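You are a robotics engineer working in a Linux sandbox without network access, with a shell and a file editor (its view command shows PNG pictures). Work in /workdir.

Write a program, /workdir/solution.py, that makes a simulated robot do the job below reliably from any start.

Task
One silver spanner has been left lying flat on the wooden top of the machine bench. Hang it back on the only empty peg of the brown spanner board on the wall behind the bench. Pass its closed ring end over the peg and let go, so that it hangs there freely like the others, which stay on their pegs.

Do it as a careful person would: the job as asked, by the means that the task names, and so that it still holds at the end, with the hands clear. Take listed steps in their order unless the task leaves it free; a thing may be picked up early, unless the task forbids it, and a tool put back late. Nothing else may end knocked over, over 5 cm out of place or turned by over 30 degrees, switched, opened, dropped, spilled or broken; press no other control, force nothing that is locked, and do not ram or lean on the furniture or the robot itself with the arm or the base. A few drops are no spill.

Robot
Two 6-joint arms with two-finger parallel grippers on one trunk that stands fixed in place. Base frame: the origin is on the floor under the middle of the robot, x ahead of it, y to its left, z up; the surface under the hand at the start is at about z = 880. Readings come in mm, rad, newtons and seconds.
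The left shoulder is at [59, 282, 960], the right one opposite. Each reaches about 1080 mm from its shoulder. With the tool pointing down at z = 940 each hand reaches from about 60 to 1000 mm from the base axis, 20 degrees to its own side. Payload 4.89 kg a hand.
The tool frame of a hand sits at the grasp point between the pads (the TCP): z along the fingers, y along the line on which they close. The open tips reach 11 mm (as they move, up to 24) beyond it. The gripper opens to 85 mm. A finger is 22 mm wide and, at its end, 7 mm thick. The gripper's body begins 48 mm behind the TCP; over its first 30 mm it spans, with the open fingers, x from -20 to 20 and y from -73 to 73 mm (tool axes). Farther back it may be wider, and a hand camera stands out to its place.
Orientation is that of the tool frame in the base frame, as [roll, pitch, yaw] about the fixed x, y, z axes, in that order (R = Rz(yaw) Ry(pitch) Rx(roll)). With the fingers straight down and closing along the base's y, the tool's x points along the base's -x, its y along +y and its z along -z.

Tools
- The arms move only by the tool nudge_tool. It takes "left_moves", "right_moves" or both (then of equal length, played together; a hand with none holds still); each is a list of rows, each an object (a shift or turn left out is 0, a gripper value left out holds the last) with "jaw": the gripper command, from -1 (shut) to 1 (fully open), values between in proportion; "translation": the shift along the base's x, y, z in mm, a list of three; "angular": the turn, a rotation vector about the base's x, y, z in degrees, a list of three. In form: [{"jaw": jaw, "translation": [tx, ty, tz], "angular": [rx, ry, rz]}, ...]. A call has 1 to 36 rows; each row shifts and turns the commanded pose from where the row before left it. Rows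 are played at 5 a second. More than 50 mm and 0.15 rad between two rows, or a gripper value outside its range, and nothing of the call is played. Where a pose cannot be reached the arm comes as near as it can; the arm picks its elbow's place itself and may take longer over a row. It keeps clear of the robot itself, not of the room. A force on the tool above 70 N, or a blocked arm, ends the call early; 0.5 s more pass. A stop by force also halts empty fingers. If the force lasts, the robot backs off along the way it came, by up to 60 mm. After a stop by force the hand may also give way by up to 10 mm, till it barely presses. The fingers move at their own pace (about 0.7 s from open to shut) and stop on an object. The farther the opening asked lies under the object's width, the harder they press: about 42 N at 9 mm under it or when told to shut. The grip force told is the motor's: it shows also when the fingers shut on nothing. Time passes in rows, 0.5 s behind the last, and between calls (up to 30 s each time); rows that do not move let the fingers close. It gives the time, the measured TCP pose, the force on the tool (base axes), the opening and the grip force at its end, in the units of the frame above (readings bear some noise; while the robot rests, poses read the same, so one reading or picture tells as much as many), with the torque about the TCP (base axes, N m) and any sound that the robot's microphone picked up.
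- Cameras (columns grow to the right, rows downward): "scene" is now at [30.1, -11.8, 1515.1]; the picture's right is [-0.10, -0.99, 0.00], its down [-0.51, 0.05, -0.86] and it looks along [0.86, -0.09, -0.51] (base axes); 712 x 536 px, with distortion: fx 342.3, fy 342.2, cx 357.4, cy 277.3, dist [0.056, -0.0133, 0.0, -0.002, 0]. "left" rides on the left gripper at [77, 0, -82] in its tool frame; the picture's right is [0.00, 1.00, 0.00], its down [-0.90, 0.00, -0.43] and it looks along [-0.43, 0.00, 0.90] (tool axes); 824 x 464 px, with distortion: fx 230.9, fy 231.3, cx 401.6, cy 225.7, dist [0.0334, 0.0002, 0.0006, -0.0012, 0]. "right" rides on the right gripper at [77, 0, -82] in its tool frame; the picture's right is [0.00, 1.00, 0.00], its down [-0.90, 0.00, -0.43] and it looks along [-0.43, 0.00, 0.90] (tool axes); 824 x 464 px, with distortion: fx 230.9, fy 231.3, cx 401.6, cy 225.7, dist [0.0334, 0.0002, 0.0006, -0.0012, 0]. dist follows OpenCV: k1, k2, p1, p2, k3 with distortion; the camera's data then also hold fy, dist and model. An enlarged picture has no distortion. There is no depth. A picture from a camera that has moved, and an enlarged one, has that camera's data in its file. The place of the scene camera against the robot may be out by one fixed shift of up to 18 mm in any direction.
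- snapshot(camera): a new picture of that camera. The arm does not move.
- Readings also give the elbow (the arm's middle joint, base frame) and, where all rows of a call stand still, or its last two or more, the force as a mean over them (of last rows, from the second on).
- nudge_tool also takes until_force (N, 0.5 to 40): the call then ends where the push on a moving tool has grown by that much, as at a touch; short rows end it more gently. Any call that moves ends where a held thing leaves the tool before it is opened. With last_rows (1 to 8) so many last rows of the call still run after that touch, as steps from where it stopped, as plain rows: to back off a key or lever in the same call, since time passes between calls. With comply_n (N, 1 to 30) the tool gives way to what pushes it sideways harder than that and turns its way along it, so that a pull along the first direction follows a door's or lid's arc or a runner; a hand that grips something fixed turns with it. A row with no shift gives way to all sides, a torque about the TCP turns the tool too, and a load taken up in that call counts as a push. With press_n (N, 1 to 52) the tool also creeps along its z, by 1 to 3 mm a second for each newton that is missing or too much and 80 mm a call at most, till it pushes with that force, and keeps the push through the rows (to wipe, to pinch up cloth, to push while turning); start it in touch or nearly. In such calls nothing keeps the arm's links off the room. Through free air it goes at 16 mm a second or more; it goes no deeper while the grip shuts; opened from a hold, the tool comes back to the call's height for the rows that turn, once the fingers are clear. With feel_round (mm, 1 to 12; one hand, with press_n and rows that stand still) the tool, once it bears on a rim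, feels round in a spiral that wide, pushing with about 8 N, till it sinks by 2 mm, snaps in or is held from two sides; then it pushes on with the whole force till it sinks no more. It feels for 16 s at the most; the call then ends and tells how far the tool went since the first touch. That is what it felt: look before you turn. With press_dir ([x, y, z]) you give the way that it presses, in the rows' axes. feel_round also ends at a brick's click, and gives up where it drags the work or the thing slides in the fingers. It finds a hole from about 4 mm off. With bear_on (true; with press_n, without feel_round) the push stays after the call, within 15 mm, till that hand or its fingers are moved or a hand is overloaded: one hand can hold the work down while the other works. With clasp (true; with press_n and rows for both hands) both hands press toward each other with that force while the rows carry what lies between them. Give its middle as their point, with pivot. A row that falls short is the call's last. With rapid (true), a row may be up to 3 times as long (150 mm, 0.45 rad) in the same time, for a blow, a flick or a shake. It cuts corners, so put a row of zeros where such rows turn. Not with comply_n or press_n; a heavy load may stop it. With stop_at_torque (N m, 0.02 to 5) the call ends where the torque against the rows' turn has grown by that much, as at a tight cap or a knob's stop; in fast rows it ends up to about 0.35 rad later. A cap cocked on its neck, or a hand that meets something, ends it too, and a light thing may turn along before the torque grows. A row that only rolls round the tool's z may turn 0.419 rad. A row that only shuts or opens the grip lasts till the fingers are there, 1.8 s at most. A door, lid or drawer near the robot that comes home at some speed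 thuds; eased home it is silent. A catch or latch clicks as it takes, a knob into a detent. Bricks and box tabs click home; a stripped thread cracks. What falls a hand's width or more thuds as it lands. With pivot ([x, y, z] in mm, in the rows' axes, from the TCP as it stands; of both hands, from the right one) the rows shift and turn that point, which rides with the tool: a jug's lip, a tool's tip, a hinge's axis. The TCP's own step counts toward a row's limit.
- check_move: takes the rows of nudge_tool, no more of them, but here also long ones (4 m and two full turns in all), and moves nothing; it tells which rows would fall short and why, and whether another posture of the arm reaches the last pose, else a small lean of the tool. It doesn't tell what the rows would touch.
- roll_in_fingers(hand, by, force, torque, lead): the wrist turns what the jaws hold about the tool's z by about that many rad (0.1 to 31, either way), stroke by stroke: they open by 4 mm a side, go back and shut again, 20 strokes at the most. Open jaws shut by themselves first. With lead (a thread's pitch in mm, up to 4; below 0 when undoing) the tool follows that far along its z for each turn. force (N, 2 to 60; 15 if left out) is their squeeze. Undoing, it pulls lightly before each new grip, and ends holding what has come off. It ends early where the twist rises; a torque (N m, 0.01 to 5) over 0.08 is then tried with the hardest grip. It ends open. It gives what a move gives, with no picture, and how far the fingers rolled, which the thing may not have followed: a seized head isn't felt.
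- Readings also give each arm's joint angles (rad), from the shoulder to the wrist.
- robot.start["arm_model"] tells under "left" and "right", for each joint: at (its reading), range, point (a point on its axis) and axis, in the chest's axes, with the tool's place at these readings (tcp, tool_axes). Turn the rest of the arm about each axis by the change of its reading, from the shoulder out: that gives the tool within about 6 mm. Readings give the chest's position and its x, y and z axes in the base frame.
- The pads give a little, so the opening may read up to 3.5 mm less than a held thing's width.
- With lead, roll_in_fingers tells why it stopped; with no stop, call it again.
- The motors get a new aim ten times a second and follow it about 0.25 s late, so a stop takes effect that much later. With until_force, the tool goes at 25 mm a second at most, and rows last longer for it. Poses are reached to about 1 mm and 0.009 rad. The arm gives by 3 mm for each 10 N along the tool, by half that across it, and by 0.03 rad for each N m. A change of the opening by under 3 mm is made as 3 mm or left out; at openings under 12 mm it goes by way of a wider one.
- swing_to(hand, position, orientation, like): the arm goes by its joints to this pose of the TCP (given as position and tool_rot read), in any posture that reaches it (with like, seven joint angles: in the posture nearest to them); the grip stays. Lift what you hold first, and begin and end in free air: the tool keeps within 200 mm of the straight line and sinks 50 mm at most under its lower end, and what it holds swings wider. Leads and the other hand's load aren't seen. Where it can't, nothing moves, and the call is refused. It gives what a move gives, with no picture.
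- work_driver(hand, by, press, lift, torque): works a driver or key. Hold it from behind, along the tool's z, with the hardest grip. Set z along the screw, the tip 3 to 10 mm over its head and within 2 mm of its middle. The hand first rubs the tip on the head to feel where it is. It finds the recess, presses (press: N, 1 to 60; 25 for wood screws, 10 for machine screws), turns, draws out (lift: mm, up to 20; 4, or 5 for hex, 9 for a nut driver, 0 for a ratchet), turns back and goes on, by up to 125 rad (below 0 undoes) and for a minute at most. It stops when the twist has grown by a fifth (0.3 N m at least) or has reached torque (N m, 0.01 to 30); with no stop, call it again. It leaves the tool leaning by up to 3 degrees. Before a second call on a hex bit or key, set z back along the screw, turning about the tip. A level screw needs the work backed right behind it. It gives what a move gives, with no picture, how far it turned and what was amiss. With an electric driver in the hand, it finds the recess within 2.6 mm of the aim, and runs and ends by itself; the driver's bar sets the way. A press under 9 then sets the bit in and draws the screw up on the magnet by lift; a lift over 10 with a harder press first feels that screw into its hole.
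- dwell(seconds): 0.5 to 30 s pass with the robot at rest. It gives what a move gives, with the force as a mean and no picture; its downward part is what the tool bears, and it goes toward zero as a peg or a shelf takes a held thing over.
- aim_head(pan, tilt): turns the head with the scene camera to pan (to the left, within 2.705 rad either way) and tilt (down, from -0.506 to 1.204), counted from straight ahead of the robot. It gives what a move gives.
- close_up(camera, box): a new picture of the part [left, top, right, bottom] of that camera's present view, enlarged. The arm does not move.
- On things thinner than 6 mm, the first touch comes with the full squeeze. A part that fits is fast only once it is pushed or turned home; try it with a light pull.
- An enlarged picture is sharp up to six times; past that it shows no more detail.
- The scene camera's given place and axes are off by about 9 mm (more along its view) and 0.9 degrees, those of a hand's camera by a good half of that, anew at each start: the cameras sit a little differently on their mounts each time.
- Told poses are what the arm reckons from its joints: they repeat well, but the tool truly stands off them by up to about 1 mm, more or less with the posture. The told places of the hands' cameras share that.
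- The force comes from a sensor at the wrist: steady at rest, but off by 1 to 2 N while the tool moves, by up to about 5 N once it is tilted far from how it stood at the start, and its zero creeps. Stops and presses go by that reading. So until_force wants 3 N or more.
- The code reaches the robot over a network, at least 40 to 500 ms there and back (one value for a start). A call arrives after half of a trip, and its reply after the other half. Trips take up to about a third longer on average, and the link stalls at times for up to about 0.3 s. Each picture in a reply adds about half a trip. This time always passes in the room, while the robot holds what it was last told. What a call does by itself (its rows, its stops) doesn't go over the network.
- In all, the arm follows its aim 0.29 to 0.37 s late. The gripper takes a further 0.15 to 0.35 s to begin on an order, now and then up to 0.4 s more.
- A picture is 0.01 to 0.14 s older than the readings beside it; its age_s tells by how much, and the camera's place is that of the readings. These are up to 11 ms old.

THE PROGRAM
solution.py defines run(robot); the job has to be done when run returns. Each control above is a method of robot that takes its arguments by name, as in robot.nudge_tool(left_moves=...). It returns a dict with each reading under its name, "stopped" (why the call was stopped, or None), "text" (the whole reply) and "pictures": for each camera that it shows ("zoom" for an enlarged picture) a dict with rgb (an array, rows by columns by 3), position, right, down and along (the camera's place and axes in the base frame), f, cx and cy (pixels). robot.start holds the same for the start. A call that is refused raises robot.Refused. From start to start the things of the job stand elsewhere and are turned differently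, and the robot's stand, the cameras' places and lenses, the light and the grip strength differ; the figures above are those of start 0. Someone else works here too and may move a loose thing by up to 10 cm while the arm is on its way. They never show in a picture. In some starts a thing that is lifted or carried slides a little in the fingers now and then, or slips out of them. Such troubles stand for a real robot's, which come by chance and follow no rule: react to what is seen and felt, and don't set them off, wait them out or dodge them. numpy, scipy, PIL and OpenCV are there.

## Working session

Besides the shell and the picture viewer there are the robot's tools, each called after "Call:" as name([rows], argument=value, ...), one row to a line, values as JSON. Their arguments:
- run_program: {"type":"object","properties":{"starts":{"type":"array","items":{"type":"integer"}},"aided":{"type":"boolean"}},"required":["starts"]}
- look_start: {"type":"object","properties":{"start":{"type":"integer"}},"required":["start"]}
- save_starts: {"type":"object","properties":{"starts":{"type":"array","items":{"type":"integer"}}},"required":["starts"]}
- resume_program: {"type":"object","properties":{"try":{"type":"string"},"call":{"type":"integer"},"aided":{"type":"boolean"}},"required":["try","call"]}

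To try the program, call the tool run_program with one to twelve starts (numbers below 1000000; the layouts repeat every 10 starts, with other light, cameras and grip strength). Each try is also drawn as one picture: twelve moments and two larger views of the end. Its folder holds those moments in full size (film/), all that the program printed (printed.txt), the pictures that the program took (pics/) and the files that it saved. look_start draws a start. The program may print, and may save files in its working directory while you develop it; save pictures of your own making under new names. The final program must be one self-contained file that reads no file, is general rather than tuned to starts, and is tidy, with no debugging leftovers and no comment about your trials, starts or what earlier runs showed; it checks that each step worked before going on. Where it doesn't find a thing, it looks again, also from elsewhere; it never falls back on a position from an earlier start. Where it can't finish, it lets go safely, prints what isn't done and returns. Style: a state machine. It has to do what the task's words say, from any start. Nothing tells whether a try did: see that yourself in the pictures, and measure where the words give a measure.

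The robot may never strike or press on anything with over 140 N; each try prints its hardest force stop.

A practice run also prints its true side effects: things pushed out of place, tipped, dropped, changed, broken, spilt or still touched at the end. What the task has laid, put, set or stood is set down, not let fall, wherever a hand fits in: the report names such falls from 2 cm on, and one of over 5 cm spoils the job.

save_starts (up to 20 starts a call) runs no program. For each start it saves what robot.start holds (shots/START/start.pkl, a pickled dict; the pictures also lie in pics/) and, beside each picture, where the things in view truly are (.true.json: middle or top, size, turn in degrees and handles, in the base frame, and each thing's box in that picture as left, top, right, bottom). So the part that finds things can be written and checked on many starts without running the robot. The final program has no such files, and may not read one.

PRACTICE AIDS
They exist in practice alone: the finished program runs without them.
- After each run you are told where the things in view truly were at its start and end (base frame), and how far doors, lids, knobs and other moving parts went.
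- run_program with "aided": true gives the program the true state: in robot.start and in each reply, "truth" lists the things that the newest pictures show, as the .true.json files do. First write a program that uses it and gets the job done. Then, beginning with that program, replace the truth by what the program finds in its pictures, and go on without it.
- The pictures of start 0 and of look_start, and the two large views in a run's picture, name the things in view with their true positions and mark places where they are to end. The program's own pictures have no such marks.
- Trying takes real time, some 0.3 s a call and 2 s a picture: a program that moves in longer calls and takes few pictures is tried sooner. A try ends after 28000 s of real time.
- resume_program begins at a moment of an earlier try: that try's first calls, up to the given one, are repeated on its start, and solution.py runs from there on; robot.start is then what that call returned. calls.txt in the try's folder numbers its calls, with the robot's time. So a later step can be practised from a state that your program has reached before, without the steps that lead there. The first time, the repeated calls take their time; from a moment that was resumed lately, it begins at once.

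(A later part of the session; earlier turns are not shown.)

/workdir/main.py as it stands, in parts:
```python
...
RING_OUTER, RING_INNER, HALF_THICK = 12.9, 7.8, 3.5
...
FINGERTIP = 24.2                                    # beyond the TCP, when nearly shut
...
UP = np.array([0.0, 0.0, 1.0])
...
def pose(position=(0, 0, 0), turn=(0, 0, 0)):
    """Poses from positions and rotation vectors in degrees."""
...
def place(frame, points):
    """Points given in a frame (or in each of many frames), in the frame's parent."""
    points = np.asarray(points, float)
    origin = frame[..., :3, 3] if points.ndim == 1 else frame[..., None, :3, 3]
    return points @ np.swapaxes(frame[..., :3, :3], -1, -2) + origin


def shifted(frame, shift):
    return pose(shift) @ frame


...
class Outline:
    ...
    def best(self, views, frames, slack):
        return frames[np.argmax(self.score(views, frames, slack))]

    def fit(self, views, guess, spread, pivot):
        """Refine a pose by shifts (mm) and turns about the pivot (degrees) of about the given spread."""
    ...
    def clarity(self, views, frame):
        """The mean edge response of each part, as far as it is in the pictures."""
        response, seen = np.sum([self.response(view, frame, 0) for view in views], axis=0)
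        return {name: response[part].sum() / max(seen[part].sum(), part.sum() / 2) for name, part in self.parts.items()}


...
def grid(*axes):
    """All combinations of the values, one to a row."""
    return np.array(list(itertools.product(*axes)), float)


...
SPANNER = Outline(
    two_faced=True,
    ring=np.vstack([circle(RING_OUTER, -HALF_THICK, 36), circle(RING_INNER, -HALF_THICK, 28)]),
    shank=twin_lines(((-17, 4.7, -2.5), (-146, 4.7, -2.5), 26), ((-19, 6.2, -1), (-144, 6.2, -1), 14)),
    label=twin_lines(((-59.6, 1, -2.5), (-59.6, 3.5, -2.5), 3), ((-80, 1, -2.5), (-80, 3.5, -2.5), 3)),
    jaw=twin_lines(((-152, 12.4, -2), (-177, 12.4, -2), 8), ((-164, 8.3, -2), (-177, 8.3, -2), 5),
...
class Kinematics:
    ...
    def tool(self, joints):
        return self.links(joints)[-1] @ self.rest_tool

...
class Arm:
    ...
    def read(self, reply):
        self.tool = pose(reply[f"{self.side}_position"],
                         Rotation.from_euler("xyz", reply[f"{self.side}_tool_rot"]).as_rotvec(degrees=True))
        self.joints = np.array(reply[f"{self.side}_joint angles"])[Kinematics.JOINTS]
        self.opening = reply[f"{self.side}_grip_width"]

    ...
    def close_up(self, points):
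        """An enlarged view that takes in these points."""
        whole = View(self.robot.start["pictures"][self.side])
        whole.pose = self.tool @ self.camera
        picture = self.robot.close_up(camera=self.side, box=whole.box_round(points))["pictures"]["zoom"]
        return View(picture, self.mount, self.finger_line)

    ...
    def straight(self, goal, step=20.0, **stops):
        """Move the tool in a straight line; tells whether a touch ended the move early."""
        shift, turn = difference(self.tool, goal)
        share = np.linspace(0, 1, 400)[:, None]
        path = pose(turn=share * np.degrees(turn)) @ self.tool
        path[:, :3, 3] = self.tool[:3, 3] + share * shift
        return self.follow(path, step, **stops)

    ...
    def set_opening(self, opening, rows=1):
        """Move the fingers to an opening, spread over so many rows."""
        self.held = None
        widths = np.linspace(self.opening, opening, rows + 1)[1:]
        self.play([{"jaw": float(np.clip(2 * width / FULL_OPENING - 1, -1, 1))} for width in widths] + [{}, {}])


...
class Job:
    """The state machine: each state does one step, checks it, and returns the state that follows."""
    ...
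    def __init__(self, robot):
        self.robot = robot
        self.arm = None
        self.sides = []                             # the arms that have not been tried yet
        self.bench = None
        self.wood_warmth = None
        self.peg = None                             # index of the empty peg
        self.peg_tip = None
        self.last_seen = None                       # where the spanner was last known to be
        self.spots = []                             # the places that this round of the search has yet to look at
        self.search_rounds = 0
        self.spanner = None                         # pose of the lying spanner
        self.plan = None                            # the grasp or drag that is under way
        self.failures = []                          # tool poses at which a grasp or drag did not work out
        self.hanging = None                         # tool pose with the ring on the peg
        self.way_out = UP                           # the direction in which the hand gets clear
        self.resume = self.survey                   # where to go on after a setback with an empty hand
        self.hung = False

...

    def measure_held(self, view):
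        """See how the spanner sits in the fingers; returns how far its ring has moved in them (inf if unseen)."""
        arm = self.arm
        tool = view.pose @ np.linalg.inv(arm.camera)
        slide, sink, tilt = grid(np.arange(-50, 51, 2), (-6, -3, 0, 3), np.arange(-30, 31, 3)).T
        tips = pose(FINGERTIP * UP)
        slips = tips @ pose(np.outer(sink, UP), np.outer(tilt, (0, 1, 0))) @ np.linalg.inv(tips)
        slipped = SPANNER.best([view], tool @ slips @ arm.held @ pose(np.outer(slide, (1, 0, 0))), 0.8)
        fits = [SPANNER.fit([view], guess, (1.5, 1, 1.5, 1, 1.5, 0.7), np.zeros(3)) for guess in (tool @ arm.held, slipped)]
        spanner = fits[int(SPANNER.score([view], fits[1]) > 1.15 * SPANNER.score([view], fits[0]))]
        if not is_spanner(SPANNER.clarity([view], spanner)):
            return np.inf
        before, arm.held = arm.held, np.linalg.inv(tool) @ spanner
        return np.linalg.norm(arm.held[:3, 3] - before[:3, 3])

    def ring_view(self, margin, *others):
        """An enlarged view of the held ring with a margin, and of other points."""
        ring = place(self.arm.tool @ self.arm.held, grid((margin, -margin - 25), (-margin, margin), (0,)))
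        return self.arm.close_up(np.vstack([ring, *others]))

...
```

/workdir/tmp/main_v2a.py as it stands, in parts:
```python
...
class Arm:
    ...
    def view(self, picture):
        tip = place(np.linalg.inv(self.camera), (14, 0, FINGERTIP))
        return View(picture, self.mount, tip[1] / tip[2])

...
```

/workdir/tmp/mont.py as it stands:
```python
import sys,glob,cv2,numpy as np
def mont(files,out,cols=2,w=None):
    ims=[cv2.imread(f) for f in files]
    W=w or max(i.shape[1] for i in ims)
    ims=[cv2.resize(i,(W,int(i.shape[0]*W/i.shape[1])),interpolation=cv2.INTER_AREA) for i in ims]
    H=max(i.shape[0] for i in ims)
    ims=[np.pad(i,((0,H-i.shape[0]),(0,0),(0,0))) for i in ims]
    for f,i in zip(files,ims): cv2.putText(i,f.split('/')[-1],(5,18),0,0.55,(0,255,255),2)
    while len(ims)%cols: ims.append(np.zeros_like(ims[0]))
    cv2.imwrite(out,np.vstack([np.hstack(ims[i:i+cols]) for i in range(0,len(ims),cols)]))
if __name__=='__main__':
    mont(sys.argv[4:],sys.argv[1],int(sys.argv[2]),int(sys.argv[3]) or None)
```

```bash
cd /workdir && for s in 2 9; do echo == $s; grep -v "detect_spanner\|face_up" runs/012_start$s/printed.txt | cut -c1-150 | head -48; done
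```

```text
== 2
    calibrate True [-2.   1.7 -4.8] [0.3 0.2 0.3] (0.9s)
    read_board [989.6  98.7] 0.0 peg 6 (0.3s)
    plan_grasp bench [988.2 100.1] [72.   0.  20.7] [0. 0. 0.] 24.4 True (0.8s)
REACH_DOWN     come_down [366.6 -49.8 883.4] x[-1. -0.  0.] roll 0 (0.3s)
TAKE CARRY     measure_held 1.7 [72.   0.1 22.9] [-0.2  4.3  0. ] [0.66 0.54] (0.3s)
carry: the spanner has slipped in the fingers
RECOVER     recover tool [ 579. -158. 1256.] w 0.0 last [ 600. -169. 1235.] (0.0s)
    plan_grasp bench [988.7  99.6] [88.   0.  20.7] [0. 0. 0.] 24.4 True (0.8s)
REACH_DOWN     come_down [ 557.  -135.4  883.5] x[-0.42  0.91  0.  ] roll 0 (0.3s)
TAKE take: the spanner has slipped in the fingers
RECOVER     recover tool [ 558. -140. 1026.] w 0.0 last [ 557. -136.  915.] (0.0s)
    plan_grasp bench [988.3  99.6] [88.   0.  20.7] [0. 0. 0.] 24.4 True (0.8s)
REACH_DOWN     come_down [ 555.7 -136.1  883.5] x[-0.38  0.92  0.  ] roll 0 (0.3s)
TAKE take: the fingers did not close on the shank
RECOVER     recover tool [ 557. -140. 1025.] w 24.8 last [ 556. -136.  883.] (0.0s)
    plan_grasp bench [988.1  99.7] [88.   0.  20.7] [0. 0. 0.] 24.4 True (0.8s)
REACH_DOWN     come_down [ 640.8 -149.5  883.5] x[-0.4   0.92  0.  ] roll 0 (0.3s)
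TAKE take: the spanner has slipped in the fingers
RECOVER     recover tool [ 642. -154. 1020.] w 0.0 last [ 640. -150.  920.] (0.0s)
    plan_grasp bench [988.1  99.6] [88.   0.  20.7] [0. 0. 0.] 24.4 True (0.8s)
REACH_DOWN     come_down [ 637.1 -151.   882.8] x[-0.45  0.9   0.  ] roll 0 (0.3s)
TAKE take: the spanner has slipped in the fingers
RECOVER     recover tool [ 640. -156. 1022.] w 0.0 last [ 638. -151.  920.] (0.0s)
    plan_grasp bench [988.1  99.6] [88.   0.  20.7] [0. 0. 0.] 24.4 True (0.8s)
REACH_DOWN     come_down [ 642.3 -147.8  883.6] x[-0.43  0.9   0.  ] roll 0 (0.3s)
TAKE CARRY     measure_held 1.6 [88.1 -0.1 22.3] [-0.2 -2.6  0.4] [0.65 0.51] (0.4s)
carry: the spanner has slipped in the fingers
RECOVER     recover tool [ 763. -104. 1166.] w 0.0 last [ 772.  -97. 1150.] (0.0s)
    plan_grasp bench [988.1 100.7] [88.   0.  20.7] [0. 0. 0.] 24.4 True (0.8s)
REACH_DOWN     come_down [ 781.4 -102.8  883.3] x[-0.19  0.98  0.  ] roll 0 (0.3s)
TAKE CARRY     measure_held 1.2 [87.5 -0.  23.2] [ 0.3 -2.4  0.3] [0.65 0.57] (0.4s)
carry: the spanner has slipped in the fingers
RECOVER     recover tool [ 848. -103. 1362.] w 0.0 last [ 865.  -97. 1353.] (0.0s)
    plan_grasp bench [989.6  98.7] None (6.8s)
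    plan_drag [ 920. -102.  911.] z[ 0.3   0.17 -0.94] x[-0.49  0.87  0.  ] [-39. -23.   0.] (1.8s)
DRAG     come_down [921.1 -99.7 883.4] x[-0.5   0.87  0.  ] roll 0 (0.3s)
    plan_grasp bench [989.6  98.7] [64.   0.2 22.4] [5. 0. 0.] 24.4 True (4.3s)
REACH_DOWN reach_down: the hand cannot get over the spanner
RECOVER     recover tool [ 828.  -91. 1027.] w 24.4 last [ 886. -119.  883.] (0.0s)
    plan_grasp bench [989.6  98.7] [44.   0.2 22.4] [5. 0. 0.] 24.4 True (5.0s)
REACH_DOWN     come_down [ 887.  -118.9  880.5] x[-0.48  0.88  0.  ] roll 0 (0.3s)
reach_down: the fingers came down on something
RECOVER     recover tool [ 866.  -86. 1016.] w 24.4 last [ 886. -120.  884.] (0.0s)
    plan_grasp bench [989.6  98.7] [86.7  0.7  9. ] [ 5. 10. -0.] 24.4 True (5.1s)
REACH_DOWN     come_down [ 885.9 -119.1  883.6] x[-0.47  0.88  0.  ] roll 0 (0.3s)
TAKE take: the spanner has slipped in the fingers
RECOVER     recover tool [ 884. -121. 1017.] w 0.0 last [ 885. -120.  984.] (0.0s)
    plan_grasp bench [989.6  98.7] [ 74.7   1.9 -22.6] [ 5. 35. -0.] 24.4 False (18.3s)
== 9
    calibrate True [4.2 0.8 8.3] [ 0.  -0.   0.3] (1.0s)
    read_board [990.5  98.6] -0.1 peg 6 (0.3s)
    plan_grasp bench [987.2  99.3] [76.   0.  20.7] [0. 0. 0.] 24.4 True (0.8s)
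REACH_DOWN     come_down [396.5 -62.9 883.1] x[-0.97  0.24  0.  ] roll 0 (0.3s)
TAKE CARRY     measure_held 1.6 [75.9  0.  22.9] [-0.3  1.  -0. ] [0.62 0.46] (0.4s)
carry: the spanner has slipped in the fingers
RECOVER     recover tool [ 613. -132. 1129.] w 0.0 last [ 626. -137. 1108.] (0.0s)
    plan_grasp bench [988.   98.5] [101.4   0.   61.4] [  0. -20.   0.] 24.4 True (2.1s)
REACH_DOWN reach_down: the spanner is no longer where it was seen
RECOVER     recover tool [ 684. -158. 1031.] w 24.5 last [ 682. -124.  883.] (0.0s)
    plan_grasp bench [988.5  98.4] [101.4   0.   61.4] [  0. -20.   0.] 24.4 True (1.9s)
REACH_DOWN     come_down [ 682.4 -122.3  879.9] x[-0.11  0.99  0.  ] roll 0 (0.3s)
reach_down: the fingers came down on something
RECOVER     recover tool [ 684. -155. 1017.] w 24.5 last [ 681. -124.  883.] (0.0s)
    plan_grasp bench [986.7  98.7] [40.  -0.2 22.4] [-5.  0.  0.] 24.4 True (2.1s)
REACH_DOWN     come_down [ 680.8 -123.9  882. ] x[-0.09  1.    0.  ] roll 0 (0.3s)
TAKE take: the spanner has slipped in the fingers
RECOVER     recover tool [ 678.  -81. 1029.] w 0.0 last [ 681. -124.  916.] (0.0s)
    plan_grasp bench [987.9  98.7] [40.  -0.2 22.4] [-5.  0.  0.] 24.4 True (1.9s)
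REACH_DOWN     come_down [ 679.8 -122.6  881.5] x[-0.08  1.    0.  ] roll 0 (0.3s)
TAKE take: the spanner has slipped in the fingers
RECOVER     recover tool [ 678.  -80. 1030.] w 0.0 last [ 680. -123.  915.] (0.0s)
    plan_grasp bench [986.7  98.8] [40.  -0.2 22.4] [-5.  0.  0.] 24.4 True (1.5s)
REACH_DOWN reach_down: the spanner is no longer where it was seen
RECOVER     recover tool [ 678.  -78. 1031.] w 24.7 last [ 678. -121.  885.] (0.0s)
    plan_grasp bench [988.4  98.6] [40.  -0.2 22.4] [-5.  0.  0.] 24.4 True (1.5s)
REACH_DOWN     come_down [ 679.2 -120.7  882.2] x[-0.08  1.    0.  ] roll 0 (0.3s)
TAKE CARRY     measure_held inf [40.3  0.  22.7] [-4.8  0.4 -0.1] [0.44 0.11] (0.4s)
    plan_grasp bench [987.2  97.8] [88.   0.  20.7] [0. 0. 0.] 24.4 True (0.8s)
REACH_DOWN     come_down [ 790.7 -141.   882.1] x[-1.  0.  0.] roll 0 (0.3s)
TAKE CARRY     measure_held 2.7 [88. -0. 25.] [ 0.1  1.5 -0.4] [0.72 0.55] (0.4s)
AIM     meet [ 939.9 -115.2 1547.4] 0.20 (0.0s)
    measure_held 0.1 [88.1 -0.1 25. ] [-0.1  3.1 -0.3] [0.75 0.28] (0.4s)
THREAD     measure_held 0.1 [88.  -0.1 24.9] [-0.2  2.2 -0.3] [0.75 0.25] (0.4s)
RELEASE VERIFY FINISH RECOVER Done: the spanner hangs on its peg.
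```

```bash
cd /workdir && cat > tmp/exp2.py <<'E'

def run(robot):
    job = Job(robot)
    state = job.survey
    while state != job.take: state = state()
    arm = job.arm
    def raw(rows, **k):
        r = robot.nudge_tool(right_moves=rows, **k); arm.read(r)
        print("  t %.1f z %.1f w %.1f grip %.0f f" % (r["clock"], arm.tool[2,3], arm.opening, r["right_grip_force"]), np.round(r["right_contact_force"],1), r["stopped"])
        return r
    raw([{}]*3)
    raw([{"translation":[0,0,-0.5]},{},{},{}])
    raw([{"jaw":-1},{},{},{}])
    arm.held = np.linalg.inv(arm.tool) @ job.spanner; arm.held[1,3]=0
    print(arm.held[:3,3])
    job.measure_held(job.ring_view(30))
    for dz in (5,10,20,30,30,30,0,0,-30,30):
        r = raw([{"translation":[0,0,dz/5]}]*5+[{},{}])
        if arm.opening < 5: print(r["text"][:600]); break
        job.measure_held(job.ring_view(30))
E
cat main.py tmp/dev.py tmp/exp2.py > solution.py
```

```text
(no output)
```

Call:
run_program(starts=[2,9])

```text
start 2: the program ran to its end; ended at 128 s after 59 calls; force stops 0; side effects: wall spanner is still touched; picture: runs/013_start2/film.png
truly, at the start (base frame, mm): spanner middle [368.0, -50.0, 883.0], turned 90.0 degrees; seventh spanner peg top [963.0, -115.0, 1547.0], turned -90.0 degrees; ultrasonic bath lid middle [538.0, -400.0, 1078.0], turned to -0.0 degrees (shut 0.0, open 100.0); arbor press ram middle [490.0, 80.0, 1175.0], slid to 0.0 (shut 0.0, open 78.0); drill quill middle [510.0, 580.0, 1253.0], slid to -0.0 (shut 0.0, open 70.0); drill guard middle [445.0, 580.0, 1215.0], turned to 0.0 degrees (shut 0.0, open 110.0); arbor press lever middle [612.0, 12.0, 1342.0], turned to 0.0 degrees (shut 0.0, open 124.0); ultrasonic bath switch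 middle [424.0, -280.0, 919.0], turned to -25.0 degrees (shut -25.0, open 25.0); ultrasonic timer dial middle [429.0, -345.0, 920.0], turned to -0.0 degrees (shut 0.0, open 60.0); cream case bearing middle [424.0, -120.0, 958.0], slid to 0.0 (shut 0.0, open 10.0); ultrasonic start button middle [432.0, -410.0, 935.0], slid to -0.0 (shut 0.0, open 5.0); drilled mounting plate middle [480.0, 380.0, 886.0], turned 78.0 degrees; crankcase half middle [424.0, -120.0, 917.0], turned 90.0 degrees; shop rag middle [728.0, 342.0, 881.0], its own corners [[827.0, 238.0, 881.0], [833.0, 436.0, 881.0], [634.0, 442.0, 881.0], [628.0, 245.0, 881.0]], 100% lying open; greasy bearing middle [350.0, -500.0, 885.0], turned 90.0 degrees
truly, at the end (base frame, mm): spanner middle [368.0, -50.0, 1007.0], turned 90.0 degrees; seventh spanner peg top [963.0, -115.0, 1547.0], turned -90.0 degrees; cream case bearing middle [424.0, -120.0, 958.0], slid to 0.0 (shut 0.0, open 10.0); crankcase half middle [424.0, -120.0, 917.0], turned 90.0 degrees; arbor press ram middle [490.0, 80.0, 1175.0], slid to 0.0 (shut 0.0, open 78.0); ultrasonic bath switch middle [424.0, -280.0, 919.0], turned to -25.0 degrees (shut -25.0, open 25.0); drill quill middle [510.0, 580.0, 1253.0], slid to -0.0 (shut 0.0, open 70.0); drill guard middle [445.0, 580.0, 1215.0], turned to 0.0 degrees (shut 0.0, open 110.0); arbor press lever middle [612.0, 12.0, 1342.0], turned to 0.0 degrees (shut 0.0, open 124.0); ultrasonic timer dial middle [429.0, -345.0, 920.0], turned to -0.0 degrees (shut 0.0, open 60.0); drilled mounting plate middle [480.0, 380.0, 886.0], turned 78.0 degrees; ultrasonic start button middle [432.0, -410.0, 935.0], slid to -0.0 (shut 0.0, open 5.0); ultrasonic bath lid middle [538.0, -400.0, 1078.0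], turned to -0.0 degrees (shut 0.0, open 100.0); bearings drawer middle [500.0, 200.0, 748.0], slid to 0.0 (shut 0.0, open 336.0); shop rag middle [728.0, 342.0, 881.0], its own corners [[827.0, 238.0, 881.0], [833.0, 436.0, 881.0], [634.0, 442.0, 881.0], [628.0, 245.0, 881.0]], 100% lying open
truly, parts that move: ultrasonic bath lid turns from 0 (shut) to 100 (open) degrees: -0 at the start, -0 to -0 on the way, -0 at the end; arbor press ram slides from 0 (shut) to 78 (open) mm: 0 at the start, 0 to 0 on the way, 0 at the end; drill quill slides from 0 (shut) to 70 (open) mm: -0 at the start, -0 to -0 on the way, -0 at the end; drill guard turns from 0 (shut) to 110 (open) degrees: 0 at the start, 0 to 0 on the way, 0 at the end; arbor press lever turns from 0 (shut) to 124 (open) degrees: 0 at the start, 0 to 0 on the way, 0 at the end; ultrasonic bath switch turns from -25 (shut) to 25 (open) degrees: -25 at the start, -25 to -25 on the way, -25 at the end; ultrasonic timer dial turns from 0 (shut) to 60 (open) degrees: -0 at the start, -0 to -0 on the way, -0 at the end; cream case bearing slides from 0 (shut) to 10 (open) mm: 0 at the start, 0 to 0 on the way, 0 at the end
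    calibrate True [-2.   1.7 -4.8] [0.3 0.2 0.3] (0.9s)
    read_board [989.2  98.9] -0.0 peg 6 (0.3s)
START_SEARCH     detect_spanner 3 [ 429. -101.  880.] -> [367.3 -50.3 882.1] x[-1.    0.    0.01] roll 0 [0.73 0.69 0.54 0.63] (8.3s)
INSPECT     face_up [367.5 -50.4 883. ] x[-1.    0.    0.01] roll -0 (0.0s)
    plan_grasp bench [988.5  99.4] [72.   0.  20.7] [0. 0. 0.] 24.4 True (0.9s)
REACH_DOWN     come_down [366.9 -49.6 883.1] x[-1. -0.  0.] roll 0 (0.4s)
  t 94.8 z 904.0 w 24.8 grip 0 f [0.4 0.  0.4] None
  t 96.5 z 904.0 w 24.8 grip 0 f [ 0.5 -0.2  0.4] None
  t 98.5 z 904.4 w 12.7 grip 22 f [-0.4 -0.5  3.3] None
[72.23  0.   21.27]
    measure_held 1.1 [72.   0.1 22.3] [-0.5  2.  -0. ] [0.71 0.42] (0.4s)
  t 101.5 z 907.9 w 12.7 grip 23 f [-0.1  0.4 -0.4] None
    measure_held 0.1 [72.   0.1 22.4] [-1.5  2.5 -0. ] [0.7 0.4] (0.3s)
  t 104.4 z 917.9 w 12.7 grip 23 f [-0.1  0.4 -0.7] None
    measure_held 0.1 [72.1  0.1 22.4] [-1.5  3.5  0. ] [0.71 0.4 ] (0.4s)
  t 107.3 z 937.8 w 12.7 grip 23 f [-0.5  0.3 -1.2] None
    measure_held 0.1 [72.2  0.1 22.4] [-1.2  5.2 -0.1] [0.69 0.42] (0.3s)
  t 110.2 z 968.2 w 12.7 grip 23 f [-0.8  0.  -0.9] None
    measure_held 0.2 [72.2  0.1 22.1] [-1.3  6.8 -0.2] [0.66 0.41] (0.3s)
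  t 113.1 z 998.8 w 12.7 grip 22 f [-0.2  0.  -0.7] None
    measure_held 0.0 [72.3  0.1 22.1] [-1.2  7.9 -0.1] [0.64 0.43] (0.3s)
  t 116.0 z 1028.3 w 12.7 grip 23 f [-0.4  0.5 -0.7] None
    measure_held 0.2 [72.3  0.1 21.9] [-0.8  9.  -0.2] [0.67 0.45] (0.3s)
  t 118.9 z 1028.2 w 12.7 grip 23 f [-0.3  0.4 -0.9] None
    measure_held 0.1 [72.3  0.1 21.9] [-1.4 10.3 -0.1] [0.67 0.46] (0.4s)
  t 121.8 z 1028.2 w 12.7 grip 23 f [-0.5  0.3 -1. ] None
    measure_held 1.4 [72.7  0.1 23.2] [-0.8 11.2 -0.2] [0.63 0.47] (0.4s)
  t 124.7 z 998.3 w 12.7 grip 24 f [-0.3  0.3 -0.5] None
    measure_held 1.4 [72.3  0.1 21.9] [-0.8 14.3 -0.1] [0.58 0.46] (0.4s)
  t 127.6 z 1027.9 w 12.7 grip 23 f [-0.2  0.  -0.8] None
    measure_held 0.5 [72.4  0.1 21.4] [-1.1 10.8 -0.1] [0.64 0.42] (0.4s)

start 9: the program ran to its end; ended at 135 s after 58 calls; force stops 0; side effects: wall spanner is still touched; picture: runs/013_start9/film.png
truly, at the start (base frame, mm): spanner middle [397.0, -63.0, 883.0], turned 76.0 degrees; seventh spanner peg top [963.0, -115.0, 1547.0], turned -90.0 degrees; ultrasonic bath lid middle [538.0, -400.0, 1078.0], turned to -0.0 degrees (shut 0.0, open 100.0); arbor press ram middle [490.0, 80.0, 1175.0], slid to 0.0 (shut 0.0, open 78.0); drill quill middle [510.0, 580.0, 1253.0], slid to -0.0 (shut 0.0, open 70.0); drill guard middle [445.0, 580.0, 1215.0], turned to 0.0 degrees (shut 0.0, open 110.0); arbor press lever middle [612.0, 12.0, 1342.0], turned to 0.0 degrees (shut 0.0, open 124.0); ultrasonic bath switch middle [424.0, -280.0, 919.0], turned to -25.0 degrees (shut -25.0, open 25.0); ultrasonic timer dial middle [429.0, -345.0, 920.0], turned to -0.0 degrees (shut 0.0, open 60.0); cream case bearing middle [598.0, -120.0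, 958.0], slid to 0.0 (shut 0.0, open 10.0); ultrasonic start button middle [432.0, -410.0, 935.0], slid to -0.0 (shut 0.0, open 5.0); drilled mounting plate middle [480.0, 380.0, 886.0], turned 78.0 degrees; crankcase half middle [598.0, -120.0, 917.0], turned 90.0 degrees; shop rag middle [728.0, 342.0, 881.0], its own corners [[827.0, 238.0, 881.0], [833.0, 436.0, 881.0], [634.0, 442.0, 881.0], [628.0, 245.0, 881.0]], 100% lying open; greasy bearing middle [350.0, -500.0, 885.0], turned 90.0 degrees
truly, at the end (base frame, mm): spanner middle [397.0, -62.0, 1007.0], turned 76.0 degrees; seventh spanner peg top [963.0, -115.0, 1547.0], turned -90.0 degrees; arbor press ram middle [490.0, 80.0, 1175.0], slid to 0.0 (shut 0.0, open 78.0); cream case bearing middle [598.0, -120.0, 958.0], slid to 0.0 (shut 0.0, open 10.0); ultrasonic bath switch middle [424.0, -280.0, 919.0], turned to -25.0 degrees (shut -25.0, open 25.0); crankcase half middle [598.0, -120.0, 917.0], turned 90.0 degrees; drill quill middle [510.0, 580.0, 1253.0], slid to -0.0 (shut 0.0, open 70.0); drill guard middle [445.0, 580.0, 1215.0], turned to 0.0 degrees (shut 0.0, open 110.0); ultrasonic timer dial middle [429.0, -345.0, 920.0], turned to -0.0 degrees (shut 0.0, open 60.0); arbor press lever middle [612.0, 12.0, 1342.0], turned to 0.0 degrees (shut 0.0, open 124.0); drilled mounting plate middle [480.0, 380.0, 886.0], turned 78.0 degrees; ultrasonic start button middle [432.0, -410.0, 935.0], slid to -0.0 (shut 0.0, open 5.0); ultrasonic bath lid middle [538.0, -400.0, 1078.0], turned to -0.0 degrees (shut 0.0, open 100.0); bearings drawer middle [500.0, 200.0, 748.0], slid to 0.0 (shut 0.0, open 336.0); shop rag middle [728.0, 342.0, 881.0], its own corners [[827.0, 238.0, 881.0], [833.0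, 436.0, 881.0], [634.0, 442.0, 881.0], [628.0, 245.0, 881.0]], 100% lying open
truly, parts that move: ultrasonic bath lid turns from 0 (shut) to 100 (open) degrees: -0 at the start, -0 to -0 on the way, -0 at the end; arbor press ram slides from 0 (shut) to 78 (open) mm: 0 at the start, 0 to 0 on the way, 0 at the end; drill quill slides from 0 (shut) to 70 (open) mm: -0 at the start, -0 to -0 on the way, -0 at the end; drill guard turns from 0 (shut) to 110 (open) degrees: 0 at the start, 0 to 0 on the way, 0 at the end; arbor press lever turns from 0 (shut) to 124 (open) degrees: 0 at the start, 0 to 0 on the way, 0 at the end; ultrasonic bath switch turns from -25 (shut) to 25 (open) degrees: -25 at the start, -25 to -25 on the way, -25 at the end; ultrasonic timer dial turns from 0 (shut) to 60 (open) degrees: -0 at the start, -0 to -0 on the way, -0 at the end; cream case bearing slides from 0 (shut) to 10 (open) mm: 0 at the start, 0 to 0 on the way, 0 at the end
    calibrate True [4.2 0.8 8.3] [ 0.  -0.   0.3] (0.8s)
    read_board [990.5  98.7] -0.3 peg 6 (0.3s)
START_SEARCH     detect_spanner 3 [430. -99. 880.] -> [396.2 -63.7 882.6] x[-0.97  0.25  0.02] roll 2 [0.69 0.63 0.56 0.53] (8.1s)
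INSPECT     face_up [396.1 -62.7 882.7] x[-0.97  0.25  0.02] roll 1 (0.0s)
    plan_grasp bench [987.7  97.6] [72.   0.  20.7] [0. 0. 0.] 24.4 True (0.9s)
REACH_DOWN     come_down [396.5 -63.  882.9] x[-0.97  0.25  0.  ] roll 0 (0.3s)
  t 96.4 z 903.7 w 24.5 grip 0 f [-0.6 -0.1  1. ] None
  t 98.3 z 903.7 w 24.5 grip 0 f [-0.5  0.1  1.2] None
  t 100.7 z 904.0 w 12.7 grip 31 f [-0.7 -1.   3.7] None
[71.98  0.   21.06]
    measure_held 1.1 [71.9  0.1 22.2] [-1.2  2.3  0.2] [0.53 0.41] (0.4s)
  t 104.0 z 908.0 w 12.7 grip 31 f [-0.3 -0.5 -0.6] None
    measure_held 0.1 [71.9  0.2 22.2] [-2.8  2.6  0.1] [0.54 0.41] (0.4s)
  t 107.4 z 918.4 w 12.7 grip 32 f [ 0.   0.  -0.3] None
    measure_held 0.1 [72.   0.1 22.2] [-3.2  5.4  0.4] [0.51 0.41] (0.4s)
  t 110.7 z 938.3 w 12.7 grip 32 f [ 0.3 -0.2 -0.2] None
    measure_held 0.1 [72.   0.1 22.1] [-3.   5.8  0.5] [0.61 0.41] (0.4s)
  t 114.0 z 968.1 w 12.7 grip 32 f [-0.5 -0.2 -0.9] None
    measure_held 0.2 [72.   0.1 22.3] [-2.7  5.7  0.4] [0.63 0.44] (0.4s)
  t 117.4 z 998.4 w 12.7 grip 32 f [-0.2  0.1 -0.5] None
    measure_held 0.2 [72.   0.1 22.1] [-2.6  6.6  0.5] [0.62 0.45] (0.3s)
  t 120.7 z 1027.8 w 12.7 grip 32 f [-0.1 -0.1 -0.5] None
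    measure_held 0.1 [72.1  0.1 22.1] [-2.5  7.5  0.5] [0.61 0.44] (0.4s)
  t 124.0 z 1027.7 w 12.7 grip 32 f [ 0.  -0.2 -0.3] None
    measure_held 0.1 [72.1  0.  22. ] [-1.4  8.5  0.5] [0.61 0.44] (0.4s)
  t 127.3 z 1027.7 w 12.7 grip 32 f [ 0.  -0.1 -0.3] None
    measure_held 0.2 [72.2  0.1 21.8] [-1.7  9.6  0.6] [0.61 0.46] (0.4s)
  t 130.7 z 997.9 w 12.7 grip 32 f [-0.6 -0.1 -0.7] None
    measure_held 0.2 [72.2  0.  21.6] [-1.4 10.7  0.6] [0.59 0.44] (0.4s)
  t 134.1 z 1027.9 w 12.7 grip 32 f [ 0.3 -0.5 -1.3] None
    measure_held 0.3 [72.2 -0.  21.8] [-0.8 11.3  0.6] [0.6  0.45] (0.4s)
```

```bash
cd /workdir && awk '{printf "%s:%s:%s  ", $1,$2,substr($4,1,5)} NR==100{exit}' runs/012_start2/calls.txt; echo; head -3 runs/012_start2/calls.txt; ls runs/012_start2/pics/*zoom.png | sed 's/.*\///;s/_zoom.png//' | head -30 | tr '\n' ' '
```

```text
1:1.0:close  2:2.4:dwell  3:4.2:nudge  4:4.5:close  5:9.9:nudge  6:10.1:close  7:12.2:nudge  8:18.5:nudge  9:20.7:nudge  10:20.9:close  11:24.7:nudge  12:24.9:close  13:28.7:nudge  14:28.9:close  15:39.3:nudge  16:42.3:nudge  17:42.5:close  18:46.3:nudge  19:46.5:close  20:53.1:nudge  21:53.3:close  22:56.4:nudge  23:58.9:nudge  24:59.1:close  25:62.8:nudge  26:63.1:close  27:68.2:nudge  28:75.4:nudge  29:77.3:nudge  30:77.5:close  31:82.8:nudge  32:83.0:close  33:85.0:nudge  34:88.9:nudge  35:92.0:nudge  36:93.5:nudge  37:95.7:nudge  38:102.5:nudge  39:102.8:close  40:107.2:nudge  41:109.1:dwell  42:111.7:nudge  43:115.4:nudge  44:115.6:close  45:120.0:nudge  46:120.2:close  47:124.0:nudge  48:124.2:close  49:135.4:nudge  50:139.3:nudge  51:139.5:close  52:143.7:nudge  53:143.9:close  54:148.6:nudge  55:148.9:close  56:151.8:nudge  57:153.8:nudge  58:154.1:close  59:156.6:nudge  60:156.9:close  61:161.9:nudge  62:167.1:nudge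  63:172.4:nudge  64:174.2:nudge  65:174.4:close  66:179.7:nudge  67:179.9:close  68:181.9:nudge  69:183.7:nudge  70:185.5:nudge  71:189.4:nudge  72:192.9:nudge  73:194.3:nudge  74:196.6:nudge  75:198.6:nudge  76:200.3:dwell  77:205.5:nudge  78:208.3:nudge  79:211.4:nudge  80:211.6:close  81:215.5:nudge  82:217.7:nudge  83:217.9:close  84:221.3:nudge  85:221.5:close  86:232.2:nudge  87:235.6:nudge  88:235.9:close  89:240.0:nudge  90:240.2:close  91:245.0:nudge  92:245.2:close  93:248.2:nudge  94:250.2:nudge  95:250.4:close  96:253.0:nudge  97:253.2:close  98:258.2:nudge  99:263.4:nudge  100:268.7:nudge  
1 1.0 s close_up
2 2.4 s dwell
3 4.2 s nudge_tool
001 004 007 012 015 017 021 024 027 031 033 039 042 052 059 061 064 068 071 073 077 079 086 088 104 108 110 114 116 119 
```

```bash
cd /workdir && cat > solution.py <<'E'
import numpy as np
def run(robot):
    def raw(rows, **k):
        r = robot.nudge_tool(right_moves=rows, **k)
        print("  t %.1f z %.1f w %.1f grip %.0f f" % (r["clock"], r["right_position"][2], r["right_grip_width"], r["right_grip_force"]), np.round(r["right_contact_force"],1), r["stopped"])
        return r
    print(robot.start["right_position"], robot.start["right_contact_force"], robot.start["stopped"])
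    raw([{"translation":[0,0,0.6]},{},{}])
    raw([{"jaw":-1},{},{},{},{}])
    robot.close_up(camera="right", box=[300, 190, 500, 303])
    for i in range(12):
        r = raw([{"translation":[0,0,2.5]}]*2+[{},{}])
        if r["right_grip_width"] < 5: print(r["text"][:300]); break
        robot.close_up(camera="right", box=[300, 190, 500, 303])
E
```

```text
(no output)
```

Call:
resume_program(try="012_start2", call=72)

```text
start 2: the program ran to its end; ended at 202 s after 8 calls; force stops 0; side effects: none; picture: runs/014_start2/film.png
truly, at the start (base frame, mm): spanner middle [368.0, -50.0, 883.0], turned 90.0 degrees; seventh spanner peg top [963.0, -115.0, 1547.0], turned -90.0 degrees; ultrasonic bath lid middle [538.0, -400.0, 1078.0], turned to -0.0 degrees (shut 0.0, open 100.0); arbor press ram middle [490.0, 80.0, 1175.0], slid to 0.0 (shut 0.0, open 78.0); drill quill middle [510.0, 580.0, 1253.0], slid to -0.0 (shut 0.0, open 70.0); drill guard middle [445.0, 580.0, 1215.0], turned to 0.0 degrees (shut 0.0, open 110.0); arbor press lever middle [612.0, 12.0, 1342.0], turned to 0.0 degrees (shut 0.0, open 124.0); ultrasonic bath switch middle [424.0, -280.0, 919.0], turned to -25.0 degrees (shut -25.0, open 25.0); ultrasonic timer dial middle [429.0, -345.0, 920.0], turned to -0.0 degrees (shut 0.0, open 60.0); cream case bearing middle [424.0, -120.0, 958.0], slid to 0.0 (shut 0.0, open 10.0); ultrasonic start button middle [432.0, -410.0, 935.0], slid to -0.0 (shut 0.0, open 5.0); drilled mounting plate middle [480.0, 380.0, 886.0], turned 78.0 degrees; crankcase half middle [424.0, -120.0, 917.0], turned 90.0 degrees; shop rag middle [728.0, 342.0, 881.0], its own corners [[827.0, 238.0, 881.0], [833.0, 436.0, 881.0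], [634.0, 442.0, 881.0], [628.0, 245.0, 881.0]], 100% lying open; greasy bearing middle [350.0, -500.0, 885.0], turned 90.0 degrees
truly, at the end (base frame, mm): spanner middle [557.0, -136.0, 883.0], turned 25.0 degrees; seventh spanner peg top [963.0, -115.0, 1547.0], turned -90.0 degrees; crankcase half middle [424.0, -120.0, 917.0], turned 90.0 degrees; cream case bearing middle [424.0, -120.0, 958.0], slid to 0.0 (shut 0.0, open 10.0); ultrasonic bath switch middle [424.0, -280.0, 919.0], turned to -25.0 degrees (shut -25.0, open 25.0); arbor press ram middle [490.0, 80.0, 1175.0], slid to 0.0 (shut 0.0, open 78.0); ultrasonic timer dial middle [429.0, -345.0, 920.0], turned to -0.0 degrees (shut 0.0, open 60.0); ultrasonic start button middle [432.0, -410.0, 935.0], slid to -0.0 (shut 0.0, open 5.0); drill quill middle [510.0, 580.0, 1253.0], slid to -0.0 (shut 0.0, open 70.0); ultrasonic bath lid middle [538.0, -400.0, 1078.0], turned to -0.0 degrees (shut 0.0, open 100.0); drill guard middle [445.0, 580.0, 1215.0], turned to 0.0 degrees (shut 0.0, open 110.0); arbor press lever middle [612.0, 12.0, 1342.0], turned to 0.0 degrees (shut 0.0, open 124.0); drilled mounting plate middle [480.0, 380.0, 886.0], turned 78.0 degrees; shop rag middle [728.0, 342.0, 881.0], its own corners [[827.0, 238.0, 881.0], [833.0, 436.0, 881.0], [634.0, 442.0, 881.0], [628.0, 245.0, 881.0]], 100% lying open; greasy bearing middle [350.0, -500.0, 885.0], turned 90.0 degrees
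truly, parts that move: ultrasonic bath lid turns from 0 (shut) to 100 (open) degrees: -0 at the start, -0 to -0 on the way, -0 at the end; arbor press ram slides from 0 (shut) to 78 (open) mm: 0 at the start, 0 to 0 on the way, 0 at the end; drill quill slides from 0 (shut) to 70 (open) mm: -0 at the start, -0 to -0 on the way, -0 at the end; drill guard turns from 0 (shut) to 110 (open) degrees: 0 at the start, 0 to 0 on the way, 0 at the end; arbor press lever turns from 0 (shut) to 124 (open) degrees: 0 at the start, 0 to 0 on the way, 0 at the end; ultrasonic bath switch turns from -25 (shut) to 25 (open) degrees: -25 at the start, -25 to -25 on the way, -25 at the end; ultrasonic timer dial turns from 0 (shut) to 60 (open) degrees: -0 at the start, -0 to -0 on the way, -0 at the end; cream case bearing slides from 0 (shut) to 10 (open) mm: 0 at the start, 0 to 0 on the way, 0 at the end
[559.4, -139.9, 904.0] [-0.3, 0.1, 1.3] stopped in row 14 (right hand): the force on the tool changed by as much as was asked; the commanded pose now lies on the row's line, as far along as the tool got
  t 194.3 z 904.1 w 23.9 grip 0 f [0.1 0.3 1. ] None
  t 196.6 z 904.4 w 13.2 grip 23 f [ 0.  -0.1  0.8] None
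  t 198.5 z 909.0 w 12.7 grip 22 f [ 0.   0.3 -0.7] None
  t 200.4 z 914.6 w 12.7 grip 23 f [-0.1  0.4 -0.6] None
  t 202.3 z 919.5 w 0.0 grip 18 f [ 0.   0.  -0.6] stopped in row 4 (right hand): the held thing left the tool; the commanded pose is now the measured one
clock: 202.3
left_position: [512.8, 281.8, 1228.7]
left_tool_rot: [3.142, -0.002, 3.142]
left_contact_force: [0.3, 0.3, 0.1]
left_mean force: [0.24, 0.02, -0.01]
left_ft_torque: [-0.02, 0.04, -0.01]
left_grip_width: 85.3
left_grip_force: 0.0
left_joint angles: [0.009, -0.066, 0.0, 1.414, 1.346, 1.57
```

```bash
cd /workdir && ls runs/014_start2/pics/*zoom.png | tail -3; python3 tmp/mont.py tmp/m.png 3 520 $(ls runs/014_start2/pics/*zoom.png | tail -3)
```

```text
runs/014_start2/pics/099_zoom.png
runs/014_start2/pics/101_zoom.png
runs/014_start2/pics/103_zoom.png
```

View /workdir/tmp/m.png

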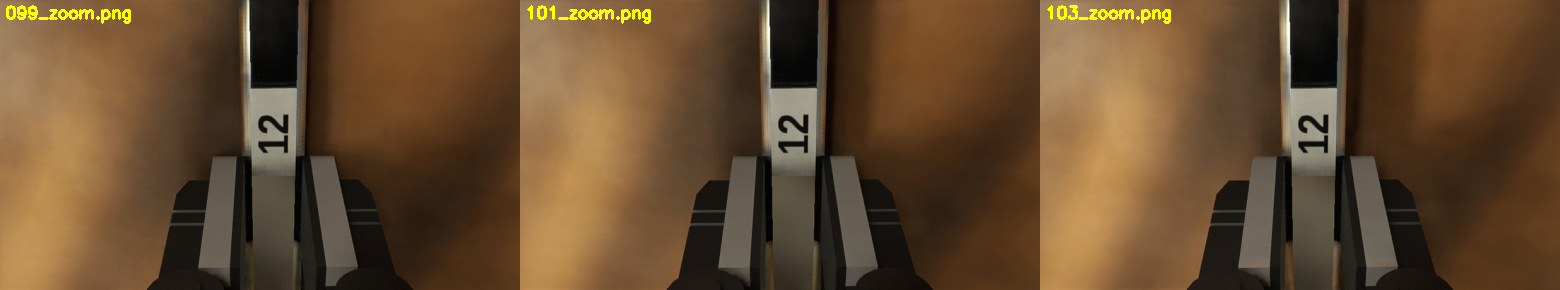

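```bash
cd /workdir && python3 - <<'E'
s=open('main.py').read()
a=s.index("    def measure_held(self, view):"); b=s.index("    def ring_view(")
s=s[:a]+'''    def measure_held(self, view):
        """See how the spanner sits in the fingers; returns how far its ring has moved in them (inf if unseen)."""
        arm = self.arm
        tool = view.pose @ np.linalg.inv(arm.camera)
        along, tilt = grid(np.arange(20, 145, 1.5), np.arange(-40, 41, 2.5)).T
        ways = pose(self.seat * UP, np.outer(tilt, (0, 1, 0))) @ pose(np.outer(along, (1, 0, 0)))
        spanner = SPANNER.fit([view], SPANNER.best([view], tool @ ways, 0.8), (1.5, 1, 1.5, 1, 1, 0.7), np.zeros(3))
        if SPANNER.clarity([view], spanner)["ring"] < 0.3:
            return np.inf
        before, arm.held = arm.held, np.linalg.inv(tool) @ spanner
        return np.linalg.norm(arm.held[:3, 3] - before[:3, 3])

'''+s[b:]
s=s.replace("""        self.hanging = None  ""","""        self.seat = FINGERTIP - HALF_THICK          # where along the fingers the held shank sits
        self.hanging = None  """)
open('main.py','w').write(s)
E
cat > tmp/exp3.py <<'E'

def run(robot):
    job = Job(robot)
    state = job.survey
    while state != job.take: state = state()
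    arm = job.arm
    def show(tag):
        r = robot.dwell(seconds=0.5); arm.read(r)
        print(tag, "tip z %.1f w %.1f grip %.0f f" % (place(arm.tool, FINGERTIP*UP)[2], arm.opening, r["right_grip_force"]), np.round(r["right_contact_force"],1), np.round(r["right_ft_torque"],2))
    arm.set_opening(0); show("shut")
    arm.held = np.linalg.inv(arm.tool) @ job.spanner; arm.held[1,3]=0
    base = arm.tool.copy(); tip = pose(FINGERTIP*UP)
    def rock(h, a):
        goal = shifted(base @ tip @ pose(turn=(0,a,0)) @ np.linalg.inv(tip), h*UP)
        t = arm.straight(goal, 5.0); show(f"rock {h} {a}")
        robot.close_up(camera="right", box=[250, 20, 550, 330])
    rock(14, 8)
    for h, a in ((14, 22), (14, -22), (14, 22), (14, -22), (14, 18), (40, 0)): rock(h, a)
    job.measure_held(job.ring_view(45))
    print(arm.tool[:3,3])
E
cat main.py tmp/dev.py tmp/exp3.py > solution.py
```

```text
(no output)
```

Call:
run_program(starts=[1])

```text
start 1: the program ran to its end; ended at 122 s after 59 calls; force stops 0; side effects: wall spanner is still touched; picture: runs/015_start1/film.png
truly, at the start (base frame, mm): spanner middle [391.0, -50.0, 883.0], turned 90.0 degrees; seventh spanner peg top [963.0, -115.0, 1547.0], turned -90.0 degrees; ultrasonic bath lid middle [538.0, -400.0, 1078.0], turned to -0.0 degrees (shut 0.0, open 100.0); arbor press ram middle [490.0, 80.0, 1175.0], slid to 0.0 (shut 0.0, open 78.0); drill quill middle [510.0, 580.0, 1253.0], slid to -0.0 (shut 0.0, open 70.0); drill guard middle [445.0, 580.0, 1215.0], turned to 0.0 degrees (shut 0.0, open 110.0); arbor press lever middle [612.0, 12.0, 1342.0], turned to 0.0 degrees (shut 0.0, open 124.0); ultrasonic bath switch middle [424.0, -280.0, 919.0], turned to -25.0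 degrees (shut -25.0, open 25.0); cream case bearing middle [447.0, -120.0, 958.0], slid to 0.0 (shut 0.0, open 10.0); drill feed lever middle [529.0, 495.0, 1475.0], turned to -0.0 degrees (shut 0.0, open 100.0); ultrasonic timer dial middle [429.0, -345.0, 920.0], turned to 0.0 degrees (shut 0.0, open 60.0); ultrasonic start button middle [432.0, -410.0, 935.0], slid to -0.0 (shut 0.0, open 5.0); drilled mounting plate middle [480.0, 380.0, 886.0], turned 78.0 degrees; crankcase half middle [447.0, -120.0, 917.0], turned 90.0 degrees; shop rag middle [728.0, 342.0, 881.0], its own corners [[827.0, 238.0, 881.0], [833.0, 436.0, 881.0], [634.0, 442.0, 881.0], [628.0, 245.0, 881.0]], 100% lying open; greasy bearing middle [350.0, -500.0, 885.0], turned 90.0 degrees
truly, at the end (base frame, mm): spanner middle [390.0, -49.0, 926.0], turned 90.0 degrees; seventh spanner peg top [963.0, -115.0, 1547.0], turned -90.0 degrees; cream case bearing middle [447.0, -120.0, 958.0], slid to 0.0 (shut 0.0, open 10.0); crankcase half middle [447.0, -120.0, 917.0], turned 90.0 degrees; arbor press ram middle [490.0, 80.0, 1175.0], slid to 0.0 (shut 0.0, open 78.0); ultrasonic bath switch middle [424.0, -280.0, 919.0], turned to -25.0 degrees (shut -25.0, open 25.0); drill quill middle [510.0, 580.0, 1253.0], slid to -0.0 (shut 0.0, open 70.0); ultrasonic timer dial middle [429.0, -345.0, 920.0], turned to 0.0 degrees (shut 0.0, open 60.0); drill guard middle [445.0, 580.0, 1215.0], turned to 0.0 degrees (shut 0.0, open 110.0); arbor press lever middle [612.0, 12.0, 1342.0], turned to 0.0 degrees (shut 0.0, open 124.0); drill feed lever middle [529.0, 495.0, 1475.0], turned to -0.0 degrees (shut 0.0, open 100.0); bearings drawer middle [500.0, 200.0, 748.0], slid to 0.0 (shut 0.0,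 open 336.0); drilled mounting plate middle [480.0, 380.0, 886.0], turned 78.0 degrees; ultrasonic start button middle [432.0, -410.0, 935.0], slid to -0.0 (shut 0.0, open 5.0); ultrasonic bath lid middle [538.0, -400.0, 1078.0], turned to -0.0 degrees (shut 0.0, open 100.0); shop rag middle [728.0, 342.0, 881.0], its own corners [[827.0, 238.0, 881.0], [833.0, 436.0, 881.0], [634.0, 442.0, 881.0], [628.0, 245.0, 881.0]], 100% lying open
truly, parts that move: ultrasonic bath lid turns from 0 (shut) to 100 (open) degrees: -0 at the start, -0 to -0 on the way, -0 at the end; arbor press ram slides from 0 (shut) to 78 (open) mm: 0 at the start, 0 to 0 on the way, 0 at the end; drill quill slides from 0 (shut) to 70 (open) mm: -0 at the start, -0 to -0 on the way, -0 at the end; drill guard turns from 0 (shut) to 110 (open) degrees: 0 at the start, 0 to 0 on the way, 0 at the end; arbor press lever turns from 0 (shut) to 124 (open) degrees: 0 at the start, 0 to 0 on the way, 0 at the end; ultrasonic bath switch turns from -25 (shut) to 25 (open) degrees: -25 at the start, -25 to -25 on the way, -25 at the end; cream case bearing slides from 0 (shut) to 10 (open) mm: 0 at the start, 0 to 0 on the way, 0 at the end; drill feed lever turns from 0 (shut) to 100 (open) degrees: -0 at the start, -0 to -0 on the way, -0 at the end
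    calibrate True [ 4.8 -9.5  2.8] [-0.4  0.5  0.5] (1.0s)
    read_board [989.4 100.3] 0.0 peg 6 (0.3s)
START_SEARCH     detect_spanner 3 [ 429. -100.  880.] -> [391.3 -51.2 882.7] x[-1.    0.01  0.02] roll 0 [0.72 0.63 0.36 0.48] (10.7s)
INSPECT     face_up [390.7 -50.4 883.7] x[-1.    0.    0.01] roll -2 (0.0s)
    plan_grasp bench [988.4  99.5] [76.   0.  20.7] [0. 0. 0.] 24.4 True (0.9s)
REACH_DOWN     come_down [390.6 -49.7 882.9] x[-1.  0.  0.] roll 0 (0.4s)
shut tip z 879.9 w 12.8 grip 41 f [ 0.  -0.5  1.5] [ 0.08 -0.01  0.03]
rock 14 8 tip z 893.9 w 12.8 grip 41 f [ 0.8 -1.   0.1] [ 0.14  0.09 -0.01]
rock 14 22 tip z 894.9 w 12.8 grip 41 f [ 1.4 -1.6  2.1] [ 0.14 -0.1  -0.07]
rock 14 -22 tip z 894.3 w 12.8 grip 41 f [1.4 1.4 4.3] [-0.12  0.4  -0.09]
rock 14 22 tip z 892.0 w 12.8 grip 41 f [ 0.3 -2.1  1.8] [ 0.2  -0.05 -0.1 ]
rock 14 -22 tip z 894.3 w 12.8 grip 42 f [1.1 1.3 3.3] [-0.07  0.31 -0.12]
rock 14 18 tip z 893.5 w 12.8 grip 41 f [-0.1 -1.3  2.4] [ 0.17 -0.18 -0.03]
rock 40 0 tip z 918.8 w 12.8 grip 41 f [ 0.2  0.  -0.1] [ 0.01  0.05 -0.01]
    measure_held 8.4 [76.4  0.1 29.5] [ 0.7 -5.4  0.1] [0.68 0.49] (0.3s)
[383.7 -49.  943. ]
```

```bash
cd /workdir && python3 tmp/mont.py tmp/m.png 4 400 $(ls runs/015_start1/pics/*zoom.png | tail -8)
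```

```text
(no output)
```

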